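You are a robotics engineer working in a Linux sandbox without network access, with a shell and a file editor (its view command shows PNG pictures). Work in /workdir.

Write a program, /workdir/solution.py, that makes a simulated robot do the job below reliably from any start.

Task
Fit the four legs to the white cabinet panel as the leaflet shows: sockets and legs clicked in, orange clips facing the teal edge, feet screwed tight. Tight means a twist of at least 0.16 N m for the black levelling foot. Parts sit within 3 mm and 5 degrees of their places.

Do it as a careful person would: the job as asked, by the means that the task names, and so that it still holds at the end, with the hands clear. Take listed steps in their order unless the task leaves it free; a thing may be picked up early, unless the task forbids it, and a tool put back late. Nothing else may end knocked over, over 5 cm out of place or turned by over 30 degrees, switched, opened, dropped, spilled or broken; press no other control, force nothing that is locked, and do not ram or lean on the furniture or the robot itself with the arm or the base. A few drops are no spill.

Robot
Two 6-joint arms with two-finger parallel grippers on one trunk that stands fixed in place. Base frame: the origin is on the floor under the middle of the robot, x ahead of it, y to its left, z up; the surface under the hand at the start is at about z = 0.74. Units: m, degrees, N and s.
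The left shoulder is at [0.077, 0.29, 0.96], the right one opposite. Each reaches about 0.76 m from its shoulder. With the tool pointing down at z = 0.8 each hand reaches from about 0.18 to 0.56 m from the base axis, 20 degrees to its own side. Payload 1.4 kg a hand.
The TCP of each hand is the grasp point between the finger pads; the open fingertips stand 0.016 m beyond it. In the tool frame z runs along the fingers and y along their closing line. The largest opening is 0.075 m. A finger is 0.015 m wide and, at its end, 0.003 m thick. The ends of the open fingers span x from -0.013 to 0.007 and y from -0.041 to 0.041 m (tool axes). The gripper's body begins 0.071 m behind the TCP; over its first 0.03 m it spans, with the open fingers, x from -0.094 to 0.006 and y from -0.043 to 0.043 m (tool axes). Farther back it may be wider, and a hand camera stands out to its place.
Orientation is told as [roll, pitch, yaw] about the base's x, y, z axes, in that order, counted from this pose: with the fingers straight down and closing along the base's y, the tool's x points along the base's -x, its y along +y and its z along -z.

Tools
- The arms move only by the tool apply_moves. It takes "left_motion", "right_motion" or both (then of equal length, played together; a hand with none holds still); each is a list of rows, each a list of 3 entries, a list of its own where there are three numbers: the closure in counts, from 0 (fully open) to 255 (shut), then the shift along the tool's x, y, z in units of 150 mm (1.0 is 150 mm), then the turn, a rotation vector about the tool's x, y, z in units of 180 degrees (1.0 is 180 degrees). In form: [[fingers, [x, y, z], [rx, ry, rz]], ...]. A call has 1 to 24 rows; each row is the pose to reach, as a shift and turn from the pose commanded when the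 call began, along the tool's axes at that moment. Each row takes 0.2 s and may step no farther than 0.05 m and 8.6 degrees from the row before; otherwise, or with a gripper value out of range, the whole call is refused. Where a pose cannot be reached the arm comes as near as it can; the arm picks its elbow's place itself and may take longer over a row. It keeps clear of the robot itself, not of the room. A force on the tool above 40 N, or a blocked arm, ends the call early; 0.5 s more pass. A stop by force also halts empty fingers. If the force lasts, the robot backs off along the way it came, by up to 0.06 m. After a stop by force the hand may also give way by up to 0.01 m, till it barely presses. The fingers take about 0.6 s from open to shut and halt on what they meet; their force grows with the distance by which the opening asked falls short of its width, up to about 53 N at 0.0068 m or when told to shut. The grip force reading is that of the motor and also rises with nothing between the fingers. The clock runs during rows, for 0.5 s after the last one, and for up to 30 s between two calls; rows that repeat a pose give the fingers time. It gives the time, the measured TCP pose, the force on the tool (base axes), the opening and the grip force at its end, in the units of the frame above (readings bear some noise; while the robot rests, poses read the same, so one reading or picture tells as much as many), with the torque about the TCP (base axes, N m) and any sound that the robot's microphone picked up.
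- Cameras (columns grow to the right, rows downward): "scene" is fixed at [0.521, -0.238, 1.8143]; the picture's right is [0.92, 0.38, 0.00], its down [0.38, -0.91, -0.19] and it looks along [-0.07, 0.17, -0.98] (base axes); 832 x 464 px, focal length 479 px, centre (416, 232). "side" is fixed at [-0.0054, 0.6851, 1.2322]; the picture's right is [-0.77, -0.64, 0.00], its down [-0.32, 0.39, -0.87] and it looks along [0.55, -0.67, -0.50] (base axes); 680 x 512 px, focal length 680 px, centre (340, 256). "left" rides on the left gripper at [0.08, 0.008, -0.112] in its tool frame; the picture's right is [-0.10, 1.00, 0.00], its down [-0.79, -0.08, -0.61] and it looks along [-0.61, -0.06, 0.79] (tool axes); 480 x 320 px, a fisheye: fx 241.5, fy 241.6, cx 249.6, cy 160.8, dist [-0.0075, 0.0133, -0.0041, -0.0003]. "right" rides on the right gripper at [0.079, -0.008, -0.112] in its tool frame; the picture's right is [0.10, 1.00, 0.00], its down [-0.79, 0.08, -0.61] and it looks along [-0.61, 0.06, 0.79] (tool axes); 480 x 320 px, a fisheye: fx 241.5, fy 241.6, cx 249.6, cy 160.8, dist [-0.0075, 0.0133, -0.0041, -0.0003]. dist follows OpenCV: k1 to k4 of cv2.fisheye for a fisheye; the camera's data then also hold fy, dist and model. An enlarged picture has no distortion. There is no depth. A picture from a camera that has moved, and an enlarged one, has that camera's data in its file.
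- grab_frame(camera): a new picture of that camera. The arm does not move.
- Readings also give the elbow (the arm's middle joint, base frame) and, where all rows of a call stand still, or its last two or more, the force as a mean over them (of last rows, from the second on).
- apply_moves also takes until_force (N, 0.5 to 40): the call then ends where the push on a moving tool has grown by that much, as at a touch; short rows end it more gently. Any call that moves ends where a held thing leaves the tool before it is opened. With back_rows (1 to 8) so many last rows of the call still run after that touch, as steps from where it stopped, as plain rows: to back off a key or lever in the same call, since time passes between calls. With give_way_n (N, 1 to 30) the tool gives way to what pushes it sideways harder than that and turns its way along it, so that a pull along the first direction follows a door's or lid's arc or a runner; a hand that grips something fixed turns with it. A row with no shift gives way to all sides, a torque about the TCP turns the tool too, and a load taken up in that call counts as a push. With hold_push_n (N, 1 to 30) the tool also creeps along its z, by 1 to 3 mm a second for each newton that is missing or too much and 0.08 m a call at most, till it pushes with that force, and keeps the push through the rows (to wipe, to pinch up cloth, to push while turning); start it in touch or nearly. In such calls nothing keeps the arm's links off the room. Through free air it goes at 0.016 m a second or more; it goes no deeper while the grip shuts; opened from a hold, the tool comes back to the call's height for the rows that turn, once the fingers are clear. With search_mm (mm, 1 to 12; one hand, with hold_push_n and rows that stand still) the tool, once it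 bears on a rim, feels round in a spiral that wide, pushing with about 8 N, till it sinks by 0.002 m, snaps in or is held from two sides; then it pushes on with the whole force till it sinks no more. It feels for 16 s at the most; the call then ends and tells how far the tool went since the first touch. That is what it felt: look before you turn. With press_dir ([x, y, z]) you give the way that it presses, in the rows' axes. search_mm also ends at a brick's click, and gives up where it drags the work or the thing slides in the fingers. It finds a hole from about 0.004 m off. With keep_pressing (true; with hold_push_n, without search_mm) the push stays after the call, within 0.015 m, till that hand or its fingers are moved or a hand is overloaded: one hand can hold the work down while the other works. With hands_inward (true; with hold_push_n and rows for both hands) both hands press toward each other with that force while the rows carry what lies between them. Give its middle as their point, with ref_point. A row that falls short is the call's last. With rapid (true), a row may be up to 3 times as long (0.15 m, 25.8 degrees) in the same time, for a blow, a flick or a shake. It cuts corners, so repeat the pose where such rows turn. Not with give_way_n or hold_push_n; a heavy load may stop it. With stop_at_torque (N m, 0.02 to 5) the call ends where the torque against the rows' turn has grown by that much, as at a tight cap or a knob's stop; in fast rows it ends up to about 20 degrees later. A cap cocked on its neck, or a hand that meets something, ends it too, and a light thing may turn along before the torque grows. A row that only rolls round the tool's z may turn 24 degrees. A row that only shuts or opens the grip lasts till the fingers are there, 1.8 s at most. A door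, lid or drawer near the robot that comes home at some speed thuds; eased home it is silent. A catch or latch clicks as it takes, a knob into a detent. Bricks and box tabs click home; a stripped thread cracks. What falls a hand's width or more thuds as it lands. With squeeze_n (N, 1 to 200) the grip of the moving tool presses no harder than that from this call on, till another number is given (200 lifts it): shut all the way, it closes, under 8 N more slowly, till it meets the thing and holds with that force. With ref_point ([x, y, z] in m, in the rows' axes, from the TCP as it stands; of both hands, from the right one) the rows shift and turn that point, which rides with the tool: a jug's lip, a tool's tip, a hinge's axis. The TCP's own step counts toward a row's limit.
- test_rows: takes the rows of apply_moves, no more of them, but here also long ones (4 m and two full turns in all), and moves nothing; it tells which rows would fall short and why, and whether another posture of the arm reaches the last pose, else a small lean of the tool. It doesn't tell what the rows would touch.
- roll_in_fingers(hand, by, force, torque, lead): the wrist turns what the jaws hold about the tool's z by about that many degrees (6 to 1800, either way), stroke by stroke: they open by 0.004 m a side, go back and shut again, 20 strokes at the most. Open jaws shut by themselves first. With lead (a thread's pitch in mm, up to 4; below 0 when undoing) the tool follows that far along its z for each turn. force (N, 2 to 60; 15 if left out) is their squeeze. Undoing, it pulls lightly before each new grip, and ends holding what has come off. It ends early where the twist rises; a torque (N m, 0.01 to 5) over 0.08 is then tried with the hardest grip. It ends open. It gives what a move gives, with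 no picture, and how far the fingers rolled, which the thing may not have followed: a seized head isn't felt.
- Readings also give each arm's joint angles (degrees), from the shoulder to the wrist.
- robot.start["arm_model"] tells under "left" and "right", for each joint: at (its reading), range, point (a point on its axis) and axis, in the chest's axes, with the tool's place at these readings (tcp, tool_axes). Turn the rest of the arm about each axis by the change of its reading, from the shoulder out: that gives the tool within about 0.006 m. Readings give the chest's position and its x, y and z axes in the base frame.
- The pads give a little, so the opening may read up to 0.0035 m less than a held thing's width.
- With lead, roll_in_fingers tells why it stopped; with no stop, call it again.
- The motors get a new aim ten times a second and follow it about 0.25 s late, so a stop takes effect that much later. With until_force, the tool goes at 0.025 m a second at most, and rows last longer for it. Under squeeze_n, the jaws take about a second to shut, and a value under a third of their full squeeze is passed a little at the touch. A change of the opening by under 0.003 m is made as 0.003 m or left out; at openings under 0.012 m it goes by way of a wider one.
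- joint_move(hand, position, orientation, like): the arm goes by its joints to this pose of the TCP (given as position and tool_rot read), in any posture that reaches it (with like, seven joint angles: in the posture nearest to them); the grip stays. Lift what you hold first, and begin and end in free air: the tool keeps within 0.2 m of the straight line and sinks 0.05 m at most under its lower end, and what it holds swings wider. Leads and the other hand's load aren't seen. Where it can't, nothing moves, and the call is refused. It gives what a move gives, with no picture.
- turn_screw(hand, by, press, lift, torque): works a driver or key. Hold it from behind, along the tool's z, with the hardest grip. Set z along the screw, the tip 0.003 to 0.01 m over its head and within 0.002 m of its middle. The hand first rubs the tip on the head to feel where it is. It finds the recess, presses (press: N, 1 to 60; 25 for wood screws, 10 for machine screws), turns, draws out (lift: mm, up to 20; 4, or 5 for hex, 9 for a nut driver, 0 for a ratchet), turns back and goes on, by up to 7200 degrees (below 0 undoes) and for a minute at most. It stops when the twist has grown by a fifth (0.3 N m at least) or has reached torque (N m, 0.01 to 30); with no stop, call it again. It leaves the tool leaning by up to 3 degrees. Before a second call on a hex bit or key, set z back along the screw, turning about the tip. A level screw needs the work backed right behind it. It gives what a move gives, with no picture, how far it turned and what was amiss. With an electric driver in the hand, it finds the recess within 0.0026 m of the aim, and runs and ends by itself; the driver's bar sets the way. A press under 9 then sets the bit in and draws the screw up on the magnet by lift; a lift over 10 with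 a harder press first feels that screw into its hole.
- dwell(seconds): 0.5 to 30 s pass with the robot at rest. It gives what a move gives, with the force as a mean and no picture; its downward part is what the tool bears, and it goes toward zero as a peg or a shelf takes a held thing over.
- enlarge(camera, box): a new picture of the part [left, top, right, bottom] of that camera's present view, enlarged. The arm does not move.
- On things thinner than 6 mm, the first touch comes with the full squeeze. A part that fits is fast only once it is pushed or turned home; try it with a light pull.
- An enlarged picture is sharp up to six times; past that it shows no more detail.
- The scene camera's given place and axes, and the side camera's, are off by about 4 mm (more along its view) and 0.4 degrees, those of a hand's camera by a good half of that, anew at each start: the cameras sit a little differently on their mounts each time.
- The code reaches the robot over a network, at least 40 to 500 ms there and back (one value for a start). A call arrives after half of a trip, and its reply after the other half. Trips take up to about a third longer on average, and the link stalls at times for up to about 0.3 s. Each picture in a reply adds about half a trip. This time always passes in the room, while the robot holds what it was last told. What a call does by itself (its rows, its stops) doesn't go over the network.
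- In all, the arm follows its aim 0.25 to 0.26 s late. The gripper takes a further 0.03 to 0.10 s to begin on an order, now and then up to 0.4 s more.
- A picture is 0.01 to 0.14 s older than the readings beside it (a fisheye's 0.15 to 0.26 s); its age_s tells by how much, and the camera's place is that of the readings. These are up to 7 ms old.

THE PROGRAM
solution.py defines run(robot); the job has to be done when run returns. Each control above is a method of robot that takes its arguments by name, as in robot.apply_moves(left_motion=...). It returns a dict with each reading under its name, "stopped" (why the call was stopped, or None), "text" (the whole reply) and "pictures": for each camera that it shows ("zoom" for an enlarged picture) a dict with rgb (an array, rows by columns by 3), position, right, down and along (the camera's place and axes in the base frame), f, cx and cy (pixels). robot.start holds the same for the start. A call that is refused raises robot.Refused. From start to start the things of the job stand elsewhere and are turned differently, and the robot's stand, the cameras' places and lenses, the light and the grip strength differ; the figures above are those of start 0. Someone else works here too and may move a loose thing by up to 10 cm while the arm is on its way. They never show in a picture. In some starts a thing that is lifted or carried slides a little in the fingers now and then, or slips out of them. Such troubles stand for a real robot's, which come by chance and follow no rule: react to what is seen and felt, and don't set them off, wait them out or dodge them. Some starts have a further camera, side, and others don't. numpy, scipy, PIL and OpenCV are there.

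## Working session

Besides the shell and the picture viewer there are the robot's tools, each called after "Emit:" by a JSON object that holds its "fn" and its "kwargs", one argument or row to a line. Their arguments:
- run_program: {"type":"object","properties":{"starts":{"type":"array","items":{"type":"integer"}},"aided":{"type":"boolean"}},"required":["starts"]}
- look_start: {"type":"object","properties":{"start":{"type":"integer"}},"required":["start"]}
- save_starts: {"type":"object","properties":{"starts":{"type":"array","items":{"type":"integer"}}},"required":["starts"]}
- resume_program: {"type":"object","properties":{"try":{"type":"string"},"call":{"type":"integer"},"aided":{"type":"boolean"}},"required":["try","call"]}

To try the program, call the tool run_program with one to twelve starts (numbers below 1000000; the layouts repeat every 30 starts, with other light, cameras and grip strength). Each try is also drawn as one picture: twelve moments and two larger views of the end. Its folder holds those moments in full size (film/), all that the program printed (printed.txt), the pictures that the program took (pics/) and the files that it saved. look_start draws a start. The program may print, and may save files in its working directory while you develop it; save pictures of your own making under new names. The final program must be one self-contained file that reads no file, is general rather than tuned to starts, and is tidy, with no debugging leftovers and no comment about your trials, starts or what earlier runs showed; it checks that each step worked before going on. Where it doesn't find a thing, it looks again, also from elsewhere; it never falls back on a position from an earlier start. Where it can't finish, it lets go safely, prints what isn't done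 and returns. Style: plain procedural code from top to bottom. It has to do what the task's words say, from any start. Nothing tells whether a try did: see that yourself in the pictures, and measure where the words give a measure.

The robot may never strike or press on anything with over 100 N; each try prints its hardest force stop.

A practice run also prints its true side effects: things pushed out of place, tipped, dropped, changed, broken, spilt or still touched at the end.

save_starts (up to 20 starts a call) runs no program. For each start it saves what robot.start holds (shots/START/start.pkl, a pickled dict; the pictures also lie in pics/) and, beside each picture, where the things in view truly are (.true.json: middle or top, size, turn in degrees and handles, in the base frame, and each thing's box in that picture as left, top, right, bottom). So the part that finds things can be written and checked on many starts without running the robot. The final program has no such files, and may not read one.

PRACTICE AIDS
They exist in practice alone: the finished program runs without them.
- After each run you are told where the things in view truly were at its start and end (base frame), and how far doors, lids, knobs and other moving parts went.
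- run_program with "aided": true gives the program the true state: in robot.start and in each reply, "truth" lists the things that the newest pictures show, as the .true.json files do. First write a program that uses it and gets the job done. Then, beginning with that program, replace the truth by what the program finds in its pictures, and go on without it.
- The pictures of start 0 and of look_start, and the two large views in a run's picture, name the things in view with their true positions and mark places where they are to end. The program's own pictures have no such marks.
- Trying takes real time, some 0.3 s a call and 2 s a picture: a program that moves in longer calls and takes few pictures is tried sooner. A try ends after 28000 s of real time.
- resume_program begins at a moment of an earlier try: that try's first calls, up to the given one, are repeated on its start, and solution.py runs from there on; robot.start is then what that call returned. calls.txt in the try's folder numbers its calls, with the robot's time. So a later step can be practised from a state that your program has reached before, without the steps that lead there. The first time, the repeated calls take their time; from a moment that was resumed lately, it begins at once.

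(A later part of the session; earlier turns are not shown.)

Emit:
{"fn": "run_program", "kwargs": {
  "starts": [320,321,322,323,324,325,326,327,328,329,330,331],
  "aided": false
}}

```text
start 320: the program ran to its end; ended at 2237 s after 1117 calls; force stops 0; side effects: none; picture: runs/079_start320/film.png
truly, at the start (base frame, m): white cabinet panel middle [0.462, 0.03, 0.749], turned -91.0 degrees; orange plinth clip middle [0.67, 0.338, 0.748], turned -129.0 degrees; orange plinth clip middle [0.575, -0.325, 0.748], turned 45.0 degrees; black leg socket middle [0.274, 0.253, 0.76], turned 154.0 degrees; grey cabinet leg middle [0.48, 0.382, 0.756], turned -170.0 degrees; black levelling foot middle [0.282, -0.085, 0.757], turned 56.0 degrees; black leg socket middle [0.689, -0.245, 0.76], turned 6.0 degrees; grey cabinet leg middle [0.295, -0.206, 0.756], turned -69.0 degrees; black levelling foot middle [0.417, -0.316, 0.757], turned 6.0 degrees; black leg socket middle [0.575, 0.351, 0.76], turned 85.0 degrees; grey cabinet leg middle [0.406, 0.345, 0.756], turned -168.0 degrees; black levelling foot middle [0.29, 0.356, 0.757], turned 69.0 degrees; black leg socket middle [0.602, -0.197, 0.76], turned -176.0 degrees; grey cabinet leg middle [0.491, -0.288, 0.79], turned -85.0 degrees; black levelling foot middle [0.316, -0.309, 0.757], turned -133.0 degrees; socket rack middle [0.485, 0.237, 0.748], turned -90.0 degrees
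truly, at the end (base frame, m): white cabinet panel middle [0.458, 0.031, 0.749], turned -94.0 degrees; orange plinth clip middle [0.37, -0.068, 0.794], turned -93.0 degrees; orange plinth clip middle [0.384, 0.141, 0.794], turned -93.0 degrees; black leg socket middle [0.529, -0.079, 0.766], turned 170.0 degrees; grey cabinet leg middle [0.543, 0.131, 0.813], turned 79.0 degrees; black levelling foot middle [0.529, -0.079, 0.859], turned -32.0 degrees; black leg socket middle [0.38, -0.069, 0.766], turned -22.0 degrees; grey cabinet leg middle [0.393, 0.141, 0.813], turned 65.0 degrees; black levelling foot middle [0.38, -0.069, 0.859], turned 133.0 degrees; black leg socket middle [0.543, 0.131, 0.766], turned -154.0 degrees; grey cabinet leg middle [0.38, -0.069, 0.813], turned 141.0 degrees; black levelling foot middle [0.543, 0.131, 0.859], turned -28.0 degrees; black leg socket middle [0.393, 0.141, 0.766], turned 163.0 degrees; grey cabinet leg middle [0.529, -0.079, 0.813], turned -42.0 degrees; black levelling foot middle [0.393, 0.141, 0.859], turned -5.0 degrees; shelf pin box middle [0.324, -0.618, 0.903], turned -86.0 degrees
All done.

start 321: the program ran to its end; ended at 2182 s after 1084 calls; force stops 0; side effects: none; picture: runs/079_start321/film.png
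truly, at the start (base frame, m): white cabinet panel middle [0.422, -0.025, 0.749], turned 0.0 degrees; orange plinth clip middle [0.57, 0.284, 0.748], turned 109.0 degrees; orange plinth clip middle [0.585, -0.209, 0.748], turned -178.0 degrees; black leg socket middle [0.387, 0.25, 0.76], turned -49.0 degrees; grey cabinet leg middle [0.407, 0.326, 0.756], turned -86.0 degrees; black levelling foot middle [0.276, 0.165, 0.757], turned 87.0 degrees; black leg socket middle [0.393, -0.239, 0.764], turned -83.0 degrees; grey cabinet leg middle [0.203, -0.38, 0.756], turned -137.0 degrees; black levelling foot middle [0.252, -0.202, 0.757], turned -161.0 degrees; black leg socket middle [0.467, 0.172, 0.764], turned -103.0 degrees; grey cabinet leg middle [0.257, 0.347, 0.756], turned -60.0 degrees; black levelling foot middle [0.279, 0.263, 0.757], turned -61.0 degrees; black leg socket middle [0.732, -0.301, 0.76], turned -20.0 degrees; grey cabinet leg middle [0.442, -0.362, 0.756], turned 59.0 degrees; black levelling foot middle [0.247, -0.293, 0.757], turned -122.0 degrees; socket rack middle [0.438, -0.233, 0.748], turned -83.0 degrees
truly, at the end (base frame, m): white cabinet panel middle [0.418, -0.025, 0.749], turned -2.0 degrees; orange plinth clip middle [0.52, -0.109, 0.794], turned -3.0 degrees; orange plinth clip middle [0.311, -0.102, 0.794], turned -1.0 degrees; black leg socket middle [0.316, 0.057, 0.766], turned 49.0 degrees; grey cabinet leg middle [0.31, -0.093, 0.813], turned 47.0 degrees; black levelling foot middle [0.526, 0.05, 0.859], turned 134.0 degrees; black leg socket middle [0.52, -0.1, 0.766], turned -135.0 degrees; grey cabinet leg middle [0.526, 0.05, 0.813], turned -165.0 degrees; black levelling foot middle [0.52, -0.1, 0.859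], turned -6.0 degrees; black leg socket middle [0.526, 0.05, 0.766], turned -61.0 degrees; grey cabinet leg middle [0.316, 0.057, 0.813], turned 63.0 degrees; black levelling foot middle [0.316, 0.057, 0.859], turned -73.0 degrees; black leg socket middle [0.31, -0.093, 0.766], turned 69.0 degrees; grey cabinet leg middle [0.52, -0.1, 0.813], turned 133.0 degrees; black levelling foot middle [0.31, -0.093, 0.859], turned -89.0 degrees; shelf pin box middle [0.274, -0.668, 0.903], turned -86.0 degrees
All done.

start 322: the program ran to its end; ended at 2353 s after 1193 calls; force stops 0; side effects: none; picture: runs/079_start322/film.png
truly, at the start (base frame, m): white cabinet panel middle [0.545, -0.039, 0.749], turned -87.0 degrees; orange plinth clip middle [0.679, 0.292, 0.748], turned 91.0 degrees; orange plinth clip middle [0.63, -0.356, 0.748], turned -23.0 degrees; black leg socket middle [0.517, 0.275, 0.76], turned -89.0 degrees; grey cabinet leg middle [0.3, 0.225, 0.756], turned -1.0 degrees; black levelling foot middle [0.408, 0.184, 0.757], turned -102.0 degrees; black leg socket middle [0.355, -0.207, 0.76], turned -30.0 degrees; grey cabinet leg middle [0.347, -0.114, 0.756], turned 96.0 degrees; black levelling foot middle [0.722, -0.311, 0.757], turned 171.0 degrees; black leg socket middle [0.329, 0.118, 0.76], turned -93.0 degrees; grey cabinet leg middle [0.339, 0.004, 0.756], turned -123.0 degrees; black levelling foot middle [0.379, 0.347, 0.757], turned 55.0 degrees; black leg socket middle [0.6, -0.267, 0.764], turned -88.0 degrees; grey cabinet leg middle [0.528, -0.371, 0.756], turned -120.0 degrees; black levelling foot middle [0.343, -0.372, 0.757], turned 47.0 degrees; bar handle middle [0.451, -0.517, 0.894], turned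 -91.0 degrees
truly, at the end (base frame, m): white cabinet panel middle [0.538, -0.041, 0.749], turned -90.0 degrees; orange plinth clip middle [0.457, 0.062, 0.794], turned -89.0 degrees; orange plinth clip middle [0.459, -0.146, 0.794], turned -91.0 degrees; black leg socket middle [0.616, 0.064, 0.766], turned -69.0 degrees; grey cabinet leg middle [0.466, 0.063, 0.813], turned 175.0 degrees; black levelling foot middle [0.616, 0.064, 0.859], turned -124.0 degrees; black leg socket middle [0.467, -0.147, 0.766], turned -171.0 degrees; grey cabinet leg middle [0.617, -0.146, 0.813], turned 124.0 degrees; black levelling foot middle [0.467, -0.147, 0.859], turned -139.0 degrees; black leg socket middle [0.466, 0.063, 0.766], turned 69.0 degrees; grey cabinet leg middle [0.616, 0.064, 0.813], turned -149.0 degrees; black levelling foot middle [0.466, 0.063, 0.859], turned 160.0 degrees; black leg socket middle [0.617, -0.146, 0.766], turned -127.0 degrees; grey cabinet leg middle [0.467, -0.147, 0.813], turned -121.0 degrees; black levelling foot middle [0.617, -0.146, 0.859], turned 148.0 degrees; shelf pin box middle [0.374, -0.668, 0.903], turned -86.0 degrees
Setback: the clip is not where it was.
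All done.

start 323: the program ran to its end; ended at 2432 s after 1245 calls; force stops 0; side effects: none; picture: runs/079_start323/film.png
truly, at the start (base frame, m): white cabinet panel middle [0.541, 0.08, 0.749], turned -87.0 degrees; orange plinth clip middle [0.35, 0.389, 0.748], turned -41.0 degrees; orange plinth clip middle [0.668, -0.229, 0.748], turned -6.0 degrees; black leg socket middle [0.331, 0.124, 0.76], turned -2.0 degrees; grey cabinet leg middle [0.316, 0.204, 0.756], turned -71.0 degrees; black levelling foot middle [0.348, 0.297, 0.757], turned 117.0 degrees; black leg socket middle [0.752, -0.178, 0.76], turned -65.0 degrees; grey cabinet leg middle [0.327, 0.048, 0.756], turned 57.0 degrees; black levelling foot middle [0.482, -0.298, 0.757], turned 81.0 degrees; black leg socket middle [0.641, 0.4, 0.76], turned 112.0 degrees; grey cabinet leg middle [0.548, 0.434, 0.756], turned 63.0 degrees; black levelling foot middle [0.457, 0.395, 0.757], turned -127.0 degrees; black leg socket middle [0.462, -0.215, 0.76], turned -52.0 degrees; grey cabinet leg middle [0.343, -0.088, 0.756], turned 130.0 degrees; black levelling foot middle [0.364, -0.274, 0.757], turned -171.0 degrees; socket rack middle [0.489, -0.161, 0.748], turned -94.0 degrees
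truly, at the end (base frame, m): white cabinet panel middle [0.536, 0.075, 0.749], turned -89.0 degrees; orange plinth clip middle [0.456, -0.032, 0.794], turned -90.0 degrees; orange plinth clip middle [0.453, 0.179, 0.794], turned -88.0 degrees; black leg socket middle [0.466, -0.031, 0.766], turned 104.0 degrees; grey cabinet leg middle [0.463, 0.179, 0.813], turned -133.0 degrees; black levelling foot middle [0.463, 0.179, 0.859], turned -23.0 degrees; black leg socket middle [0.463, 0.179, 0.766], turned 21.0 degrees; grey cabinet leg middle [0.616, -0.029, 0.813], turned -103.0 degrees; black levelling foot middle [0.466, -0.031, 0.859], turned -78.0 degrees; black leg socket middle [0.613, 0.181, 0.766], turned 142.0 degrees; grey cabinet leg middle [0.613, 0.181, 0.813], turned -130.0 degrees; black levelling foot middle [0.613, 0.181, 0.859], turned -154.0 degrees; black leg socket middle [0.616, -0.029, 0.766], turned 88.0 degrees; grey cabinet leg middle [0.466, -0.031, 0.813], turned 137.0 degrees; black levelling foot middle [0.616, -0.029, 0.859], turned -89.0 degrees; shelf pin box middle [0.374, -0.568, 0.903], turned -86.0 degrees
Setback: no clear way for the left arm.
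Setback: the socket is not where it was.
All done.

start 324: the program ran to its end; ended at 2208 s after 1144 calls; force stops 0; side effects: none; picture: runs/079_start324/film.png
truly, at the start (base frame, m): white cabinet panel middle [0.537, 0.077, 0.749], turned -85.0 degrees; orange plinth clip middle [0.654, 0.431, 0.748], turned -169.0 degrees; orange plinth clip middle [0.606, -0.271, 0.748], turned 106.0 degrees; black leg socket middle [0.346, 0.145, 0.76], turned -59.0 degrees; grey cabinet leg middle [0.752, 0.323, 0.756], turned -99.0 degrees; black levelling foot middle [0.339, 0.26, 0.757], turned -73.0 degrees; black leg socket middle [0.301, -0.252, 0.76], turned -127.0 degrees; grey cabinet leg middle [0.323, -0.133, 0.756], turned 83.0 degrees; black levelling foot middle [0.338, -0.033, 0.757], turned -101.0 degrees; black leg socket middle [0.31, 0.367, 0.76], turned 68.0 degrees; grey cabinet leg middle [0.41, 0.396, 0.756], turned -7.0 degrees; black levelling foot middle [0.543, 0.422, 0.757], turned -54.0 degrees; black leg socket middle [0.737, -0.243, 0.76], turned 177.0 degrees; grey cabinet leg middle [0.402, -0.243, 0.756], turned 61.0 degrees; black levelling foot middle [0.518, -0.291, 0.757], turned -3.0 degrees; socket rack middle [0.535, -0.147, 0.748], turned -90.0 degrees
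truly, at the end (base frame, m): white cabinet panel middle [0.534, 0.074, 0.749], turned -86.0 degrees; orange plinth clip middle [0.446, 0.173, 0.794], turned -85.0 degrees; orange plinth clip middle [0.46, -0.036, 0.794], turned -86.0 degrees; black leg socket middle [0.605, 0.184, 0.766], turned -84.0 degrees; grey cabinet leg middle [0.455, 0.174, 0.813], turned -136.0 degrees; black levelling foot middle [0.455, 0.174, 0.859], turned -29.0 degrees; black leg socket middle [0.469, -0.035, 0.766], turned -13.0 degrees; grey cabinet leg middle [0.619, -0.025, 0.813], turned -125.0 degrees; black levelling foot middle [0.619, -0.025, 0.859], turned -166.0 degrees; black leg socket middle [0.455, 0.174, 0.766], turned -32.0 degrees; grey cabinet leg middle [0.605, 0.184, 0.813], turned -127.0 degrees; black levelling foot middle [0.605, 0.184, 0.859], turned -94.0 degrees; black leg socket middle [0.619, -0.025, 0.766], turned -94.0 degrees; grey cabinet leg middle [0.469, -0.035, 0.813], turned -72.0 degrees; black levelling foot middle [0.469, -0.035, 0.859], turned 30.0 degrees; shelf pin box middle [0.374, -0.568, 0.903], turned -86.0 degrees
All done.

start 325: the program ran to its end; ended at 2205 s after 1132 calls; force stops 0; side effects: none; picture: runs/079_start325/film.png
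truly, at the start (base frame, m): white cabinet panel middle [0.423, 0.008, 0.749], turned -5.0 degrees; orange plinth clip middle [0.571, 0.359, 0.748], turned -173.0 degrees; orange plinth clip middle [0.64, -0.32, 0.748], turned 51.0 degrees; black leg socket middle [0.45, 0.267, 0.764], turned -95.0 degrees; grey cabinet leg middle [0.468, 0.366, 0.756], turned -95.0 degrees; black levelling foot middle [0.663, 0.344, 0.757], turned -165.0 degrees; black leg socket middle [0.434, -0.24, 0.76], turned 68.0 degrees; grey cabinet leg middle [0.514, -0.345, 0.756], turned 82.0 degrees; black levelling foot middle [0.265, -0.286, 0.757], turned -173.0 degrees; black leg socket middle [0.619, 0.218, 0.76], turned -162.0 degrees; grey cabinet leg middle [0.346, 0.392, 0.756], turned -37.0 degrees; black levelling foot middle [0.306, 0.25, 0.757], turned 128.0 degrees; black leg socket middle [0.258, -0.196, 0.76], turned -7.0 degrees; grey cabinet leg middle [0.294, -0.361, 0.756], turned 152.0 degrees; black levelling foot middle [0.348, -0.241, 0.757], turned -82.0 degrees; socket rack middle [0.495, 0.263, 0.748], turned -95.0 degrees
truly, at the end (base frame, m): white cabinet panel middle [0.415, 0.012, 0.749], turned -7.0 degrees; orange plinth clip middle [0.302, -0.058, 0.794], turned -6.0 degrees; orange plinth clip middle [0.509, -0.081, 0.794], turned -5.0 degrees; black leg socket middle [0.528, 0.077, 0.766], turned 178.0 degrees; grey cabinet leg middle [0.319, 0.101, 0.813], turned 107.0 degrees; black levelling foot middle [0.319, 0.101, 0.859], turned 109.0 degrees; black leg socket middle [0.511, -0.072, 0.766], turned 144.0 degrees; grey cabinet leg middle [0.302, -0.048, 0.813], turned -82.0 degrees; black levelling foot middle [0.302, -0.048, 0.859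], turned -144.0 degrees; black leg socket middle [0.319, 0.101, 0.766], turned 137.0 degrees; grey cabinet leg middle [0.528, 0.077, 0.813], turned 125.0 degrees; black levelling foot middle [0.528, 0.077, 0.859], turned 156.0 degrees; black leg socket middle [0.302, -0.048, 0.766], turned 161.0 degrees; grey cabinet leg middle [0.511, -0.072, 0.813], turned 147.0 degrees; black levelling foot middle [0.511, -0.072, 0.859], turned -56.0 degrees; shelf pin box middle [0.324, -0.618, 0.903], turned -86.0 degrees
All done.

start 326: the program ran to its end; ended at 2367 s after 1029 calls; force stops 0; side effects: none; picture: runs/079_start326/film.png
truly, at the start (base frame, m): white cabinet panel middle [0.502, 0.07, 0.749], turned -90.0 degrees; orange plinth clip middle [0.456, 0.372, 0.748], turned 177.0 degrees; orange plinth clip middle [0.555, -0.265, 0.748], turned 74.0 degrees; black leg socket middle [0.558, 0.429, 0.76], turned -20.0 degrees; grey cabinet leg middle [0.333, 0.151, 0.756], turned 137.0 degrees; black levelling foot middle [0.367, 0.315, 0.757], turned 162.0 degrees; black leg socket middle [0.504, -0.141, 0.764], turned -92.0 degrees; grey cabinet leg middle [0.652, -0.193, 0.756], turned 97.0 degrees; black levelling foot middle [0.325, -0.069, 0.757], turned 92.0 degrees; black leg socket middle [0.657, 0.309, 0.76], turned -177.0 degrees; grey cabinet leg middle [0.723, 0.377, 0.756], turned 7.0 degrees; black levelling foot middle [0.288, 0.419, 0.757], turned -139.0 degrees; black leg socket middle [0.594, -0.144, 0.764], turned -92.0 degrees; grey cabinet leg middle [0.41, -0.157, 0.756], turned 147.0 degrees; black levelling foot middle [0.444, -0.276, 0.757], turned -42.0 degrees; shelf pin box middle [0.374, -0.568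, 0.903], turned -86.0 degrees
truly, at the end (base frame, m): white cabinet panel middle [0.502, 0.07, 0.749], turned -90.0 degrees; orange plinth clip middle [0.456, 0.372, 0.748], turned 177.0 degrees; orange plinth clip middle [0.555, -0.265, 0.748], turned 74.0 degrees; black leg socket middle [0.58, 0.175, 0.766], turned -30.0 degrees; grey cabinet leg middle [0.58, -0.035, 0.813], turned 141.0 degrees; black levelling foot middle [0.367, 0.315, 0.757], turned 162.0 degrees; black leg socket middle [0.43, -0.035, 0.766], turned -101.0 degrees; grey cabinet leg middle [0.43, -0.035, 0.813], turned -66.0 degrees; black levelling foot middle [0.325, -0.069, 0.757], turned 92.0 degrees; black leg socket middle [0.43, 0.175, 0.766], turned -117.0 degrees; grey cabinet leg middle [0.946, 0.395, 0.756], turned -175.0 degrees; black levelling foot middle [0.288, 0.419, 0.757], turned -139.0 degrees; black leg socket middle [0.58, -0.035, 0.766], turned -32.0 degrees; grey cabinet leg middle [0.58, 0.175, 0.813], turned -134.0 degrees; black levelling foot middle [0.444, -0.276, 0.757], turned -42.0 degrees; shelf pin box middle [0.374, -0.568, 0.903], turned -86.0 degrees
Setback: the fingers missed the leg.
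Setback: no leg can be reached.
Setback: no leg can be reached.
Setback: no leg can be reached.
Setback: no leg can be reached.
Setback: no leg can be reached.
Setback: no leg can be reached.
Setback: no leg can be reached.
Setback: the leg is not where it was.
Not done: the leg at hole 2, the clip at hole 3, the clip at hole 2, the foot at hole 1, the foot at hole 0, the foot at hole 3, the foot at hole 2

start 327: the program ran to its end; ended at 2302 s after 1075 calls; force stops 0; side effects: none; picture: runs/079_start327/film.png
truly, at the start (base frame, m): white cabinet panel middle [0.41, -0.071, 0.749], turned -179.0 degrees; orange plinth clip middle [0.589, 0.252, 0.748], turned 173.0 degrees; orange plinth clip middle [0.517, -0.366, 0.748], turned 161.0 degrees; black leg socket middle [0.507, 0.139, 0.76], turned 95.0 degrees; grey cabinet leg middle [0.323, 0.171, 0.756], turned 172.0 degrees; black levelling foot middle [0.236, 0.11, 0.757], turned -88.0 degrees; black leg socket middle [0.344, -0.271, 0.764], turned -96.0 degrees; grey cabinet leg middle [0.414, -0.373, 0.756], turned -119.0 degrees; black levelling foot middle [0.224, -0.293, 0.757], turned -87.0 degrees; black leg socket middle [0.67, 0.257, 0.76], turned -59.0 degrees; grey cabinet leg middle [0.237, 0.209, 0.756], turned 168.0 degrees; black levelling foot middle [0.412, 0.314, 0.757], turned -99.0 degrees; black leg socket middle [0.625, -0.359, 0.76], turned 157.0 degrees; grey cabinet leg middle [0.518, -0.259, 0.756], turned -164.0 degrees; black levelling foot middle [0.292, -0.387, 0.757], turned 144.0 degrees; socket rack middle [0.389, -0.276, 0.748], turned -96.0 degrees
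truly, at the end (base frame, m): white cabinet panel middle [0.406, -0.071, 0.749], turned -179.0 degrees; orange plinth clip middle [0.51, 0.011, 0.794], turned -180.0 degrees; orange plinth clip middle [0.3, 0.008, 0.794], turned -179.0 degrees; black leg socket middle [0.51, 0.002, 0.766], turned 6.0 degrees; grey cabinet leg middle [0.51, 0.002, 0.813], turned 93.0 degrees; black levelling foot middle [0.3, -0.001, 0.859], turned 169.0 degrees; black leg socket middle [0.512, -0.148, 0.766], turned 20.0 degrees; grey cabinet leg middle [0.302, -0.151, 0.813], turned 107.0 degrees; black levelling foot middle [0.512, -0.148, 0.859], turned -131.0 degrees; black leg socket middle [0.302, -0.151, 0.766], turned 163.0 degrees; grey cabinet leg middle [0.3, -0.001, 0.813], turned 61.0 degrees; black levelling foot middle [0.51, 0.002, 0.859], turned -169.0 degrees; black leg socket middle [0.3, -0.001, 0.766], turned -111.0 degrees; grey cabinet leg middle [0.512, -0.148, 0.813], turned -135.0 degrees; black levelling foot middle [0.302, -0.151, 0.859], turned 32.0 degrees; shelf pin box middle [0.274, -0.668, 0.903], turned -86.0 degrees
All done.

start 328: the program ran to its end; ended at 2419 s after 1319 calls; force stops 0; side effects: none; picture: runs/079_start328/film.png
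truly, at the start (base frame, m): white cabinet panel middle [0.509, 0.059, 0.749], turned 90.0 degrees; orange plinth clip middle [0.718, 0.384, 0.748], turned 139.0 degrees; orange plinth clip middle [0.476, -0.263, 0.748], turned 175.0 degrees; black leg socket middle [0.611, 0.363, 0.76], turned -167.0 degrees; grey cabinet leg middle [0.338, 0.065, 0.756], turned -1.0 degrees; black levelling foot middle [0.384, 0.27, 0.757], turned 15.0 degrees; black leg socket middle [0.574, -0.255, 0.76], turned 155.0 degrees; grey cabinet leg middle [0.401, -0.158, 0.756], turned 125.0 degrees; black levelling foot middle [0.736, -0.22, 0.757], turned 131.0 degrees; black leg socket middle [0.564, 0.276, 0.764], turned -86.0 degrees; grey cabinet leg middle [0.512, 0.396, 0.756], turned -137.0 degrees; black levelling foot middle [0.367, 0.389, 0.757], turned -151.0 degrees; black leg socket middle [0.635, -0.145, 0.76], turned -45.0 degrees; grey cabinet leg middle [0.353, -0.256, 0.756], turned -36.0 degrees; black levelling foot middle [0.289, -0.138, 0.757], turned -136.0 degrees; socket rack middle [0.534, -0.147, 0.748], turned -90.0 degrees
truly, at the end (base frame, m): white cabinet panel middle [0.505, 0.06, 0.749], turned 91.0 degrees; orange plinth clip middle [0.588, -0.044, 0.794], turned 92.0 degrees; orange plinth clip middle [0.585, 0.165, 0.794], turned 89.0 degrees; black leg socket middle [0.429, -0.046, 0.766], turned 93.0 degrees; grey cabinet leg middle [0.576, 0.166, 0.813], turned 102.0 degrees; black levelling foot middle [0.576, 0.166, 0.859], turned 39.0 degrees; black leg socket middle [0.579, -0.044, 0.766], turned -94.0 degrees; grey cabinet leg middle [0.429, -0.046, 0.813], turned 141.0 degrees; black levelling foot middle [0.426, 0.164,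 0.859], turned 171.0 degrees; black leg socket middle [0.576, 0.166, 0.766], turned -85.0 degrees; grey cabinet leg middle [0.579, -0.044, 0.813], turned 132.0 degrees; black levelling foot middle [0.429, -0.046, 0.859], turned 131.0 degrees; black leg socket middle [0.426, 0.164, 0.766], turned -51.0 degrees; grey cabinet leg middle [0.426, 0.164, 0.813], turned -174.0 degrees; black levelling foot middle [0.579, -0.044, 0.859], turned 131.0 degrees; shelf pin box middle [0.374, -0.568, 0.903], turned -86.0 degrees
Setback: no clear way for the left arm.
Setback: no clear way for the left arm.
Setback: no clear way for the left arm.
Setback: no clear way for the left arm.
Setback: no clear way for the left arm.
Setback: no clear way for the left arm.
All done.

start 329: the program ran to its end; ended at 1795 s after 795 calls; force stops 0; side effects: none; picture: runs/079_start329/film.png
truly, at the start (base frame, m): white cabinet panel middle [0.42, 0.031, 0.749], turned -93.0 degrees; orange plinth clip middle [0.714, 0.306, 0.748], turned -48.0 degrees; orange plinth clip middle [0.596, -0.291, 0.748], turned -104.0 degrees; black leg socket middle [0.324, 0.36, 0.76], turned 122.0 degrees; grey cabinet leg middle [0.591, 0.244, 0.756], turned -85.0 degrees; black levelling foot middle [0.477, 0.37, 0.757], turned -1.0 degrees; black leg socket middle [0.48, -0.182, 0.764], turned -90.0 degrees; grey cabinet leg middle [0.277, -0.252, 0.756], turned -11.0 degrees; black levelling foot middle [0.355, -0.175, 0.757], turned -75.0 degrees; black leg socket middle [0.505, 0.241, 0.764], turned -93.0 degrees; grey cabinet leg middle [0.55, 0.375, 0.756], turned 24.0 degrees; black levelling foot middle [0.269, 0.257, 0.757], turned 48.0 degrees; black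 leg socket middle [0.422, -0.314, 0.76], turned 50.0 degrees; grey cabinet leg middle [0.703, -0.277, 0.756], turned -73.0 degrees; black levelling foot middle [0.321, -0.366, 0.757], turned -12.0 degrees; socket rack middle [0.46, 0.243, 0.748], turned -93.0 degrees
truly, at the end (base frame, m): white cabinet panel middle [0.418, 0.031, 0.749], turned -94.0 degrees; orange plinth clip middle [0.714, 0.306, 0.748], turned -48.0 degrees; orange plinth clip middle [0.596, -0.291, 0.748], turned -104.0 degrees; black leg socket middle [0.353, 0.14, 0.766], turned 47.0 degrees; grey cabinet leg middle [0.49, -0.079, 0.813], turned -158.0 degrees; black levelling foot middle [0.477, 0.37, 0.757], turned -1.0 degrees; black leg socket middle [0.49, -0.079, 0.766], turned -64.0 degrees; grey cabinet leg middle [0.34, -0.07, 0.813], turned -74.0 degrees; black levelling foot middle [0.355, -0.175, 0.757], turned -75.0 degrees; black leg socket middle [0.503, 0.131, 0.766], turned -73.0 degrees; grey cabinet leg middle [0.503, 0.131, 0.813], turned -92.0 degrees; black levelling foot middle [0.269, 0.257, 0.757], turned 48.0 degrees; black leg socket middle [0.34, -0.07, 0.766], turned 152.0 degrees; grey cabinet leg middle [0.782, -0.236, 0.756], turned 100.0 degrees; black levelling foot middle [0.321, -0.366, 0.757], turned -12.0 degrees; shelf pin box middle [0.324, -0.618, 0.903], turned -86.0 degrees
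Setback: the leg is not where it was.
Setback: the right arm stopped: stopped in row 5 (right hand): the held thing left the tool; the commanded pose is now the measured one.
Setback: no leg can be reached.
Setback: no leg can be reached.
Setback: no leg can be reached.
Setback: no leg can be reached.
Setback: no leg can be reached.
Setback: the leg is not where it was.
Setback: no leg can be reached.
Setback: no leg can be reached.
Setback: no leg can be reached.
Not done: the leg at hole 2, the clip at hole 3, the clip at hole 2, the foot at hole 1, the foot at hole 0, the foot at hole 3, the foot at hole 2

start 330: the program ran to its end; ended at 2564 s after 1072 calls; force stops 0; side effects: none; picture: runs/079_start330/film.png
truly, at the start (base frame, m): white cabinet panel middle [0.452, -0.03, 0.749], turned -90.0 degrees; orange plinth clip middle [0.747, 0.214, 0.748], turned -70.0 degrees; orange plinth clip middle [0.66, -0.362, 0.748], turned -156.0 degrees; black leg socket middle [0.421, 0.191, 0.764], turned -82.0 degrees; grey cabinet leg middle [0.302, 0.321, 0.756], turned 141.0 degrees; black levelling foot middle [0.542, 0.313, 0.757], turned -110.0 degrees; black leg socket middle [0.44, -0.247, 0.764], turned -90.0 degrees; grey cabinet leg middle [0.34, -0.398, 0.756], turned -73.0 degrees; black levelling foot middle [0.268, -0.184, 0.757], turned 81.0 degrees; black leg socket middle [0.573, 0.201, 0.76], turned -158.0 degrees; grey cabinet leg middle [0.304, 0.194, 0.756], turned -56.0 degrees; black levelling foot middle [0.274, 0.101, 0.757], turned 166.0 degrees; black leg socket middle [0.584, -0.243, 0.76], turned -147.0 degrees; grey cabinet leg middle [0.473, -0.359, 0.756], turned -105.0 degrees; black levelling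 foot middle [0.327, -0.294, 0.757], turned -22.0 degrees; socket rack middle [0.485, -0.247, 0.748], turned -90.0 degrees
truly, at the end (base frame, m): white cabinet panel middle [0.45, -0.029, 0.749], turned -93.0 degrees; orange plinth clip middle [0.365, -0.13, 0.794], turned -93.0 degrees; orange plinth clip middle [0.374, 0.08, 0.794], turned -92.0 degrees; black leg socket middle [0.533, 0.073, 0.766], turned -80.0 degrees; grey cabinet leg middle [0.373, -0.13, 0.813], turned 139.0 degrees; black levelling foot middle [0.533, 0.073, 0.859], turned 155.0 degrees; black leg socket middle [0.523, -0.137, 0.766], turned 67.0 degrees; grey cabinet leg middle [0.523, -0.137, 0.813], turned 151.0 degrees; black levelling foot middle [0.373, -0.13, 0.859], turned 123.0 degrees; black leg socket middle [0.373, -0.13, 0.766], turned 107.0 degrees; grey cabinet leg middle [0.533, 0.073, 0.813], turned 132.0 degrees; black levelling foot middle [0.383, 0.079, 0.859], turned -11.0 degrees; black leg socket middle [0.383, 0.079, 0.766], turned -171.0 degrees; grey cabinet leg middle [0.383, 0.079, 0.813], turned -139.0 degrees; black levelling foot middle [0.523, -0.137, 0.859], turned 171.0 degrees; shelf pin box middle [0.324, -0.668, 0.903], turned -86.0 degrees
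All done.

start 331: the program ran to its end; ended at 2412 s after 1211 calls; force stops 0; side effects: none; picture: runs/079_start331/film.png
truly, at the start (base frame, m): white cabinet panel middle [0.502, 0.07, 0.749], turned -90.0 degrees; orange plinth clip middle [0.64, 0.365, 0.748], turned 85.0 degrees; orange plinth clip middle [0.748, -0.193, 0.748], turned 4.0 degrees; black leg socket middle [0.32, 0.127, 0.76], turned -26.0 degrees; grey cabinet leg middle [0.33, 0.299, 0.756], turned -47.0 degrees; black levelling foot middle [0.503, 0.37, 0.757], turned 86.0 degrees; black leg socket middle [0.512, -0.168, 0.764], turned -83.0 degrees; grey cabinet leg middle [0.489, -0.256, 0.756], turned -71.0 degrees; black levelling foot middle [0.281, -0.271, 0.757], turned -55.0 degrees; black leg socket middle [0.405, 0.278, 0.76], turned -156.0 degrees; grey cabinet leg middle [0.604, 0.438, 0.756], turned -7.0 degrees; black levelling foot middle [0.351, 0.398, 0.757], turned 26.0 degrees; black leg socket middle [0.601, -0.156, 0.764], turned -83.0 degrees; grey cabinet leg middle [0.333, -0.106, 0.756], turned 158.0 degrees; black levelling foot middle [0.419, -0.137, 0.757], turned -100.0 degrees; socket rack middle [0.556, -0.162, 0.748], turned -83.0 degrees
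truly, at the end (base frame, m): white cabinet panel middle [0.495, 0.069, 0.749], turned -93.0 degrees; orange plinth clip middle [0.409, -0.032, 0.794], turned -94.0 degrees; orange plinth clip middle [0.419, 0.177, 0.794], turned -91.0 degrees; black leg socket middle [0.428, 0.178, 0.766], turned -63.0 degrees; grey cabinet leg middle [0.578, 0.17, 0.813], turned -128.0 degrees; black levelling foot middle [0.578, 0.17, 0.859], turned 89.0 degrees; black leg socket middle [0.417, -0.032, 0.766], turned -41.0 degrees; grey cabinet leg middle [0.417, -0.032, 0.813], turned 127.0 degrees; black levelling foot middle [0.428, 0.178, 0.859], turned 83.0 degrees; black leg socket middle [0.578, 0.17, 0.766], turned -110.0 degrees; grey cabinet leg middle [0.428, 0.178, 0.813], turned -169.0 degrees; black levelling foot middle [0.417, -0.032, 0.859], turned -28.0 degrees; black leg socket middle [0.567, -0.04, 0.766], turned -81.0 degrees; grey cabinet leg middle [0.567, -0.04, 0.813], turned -147.0 degrees; black levelling foot middle [0.567, -0.04, 0.859], turned -104.0 degrees; shelf pin box middle [0.374, -0.568, 0.903], turned -86.0 degrees
All done.
```

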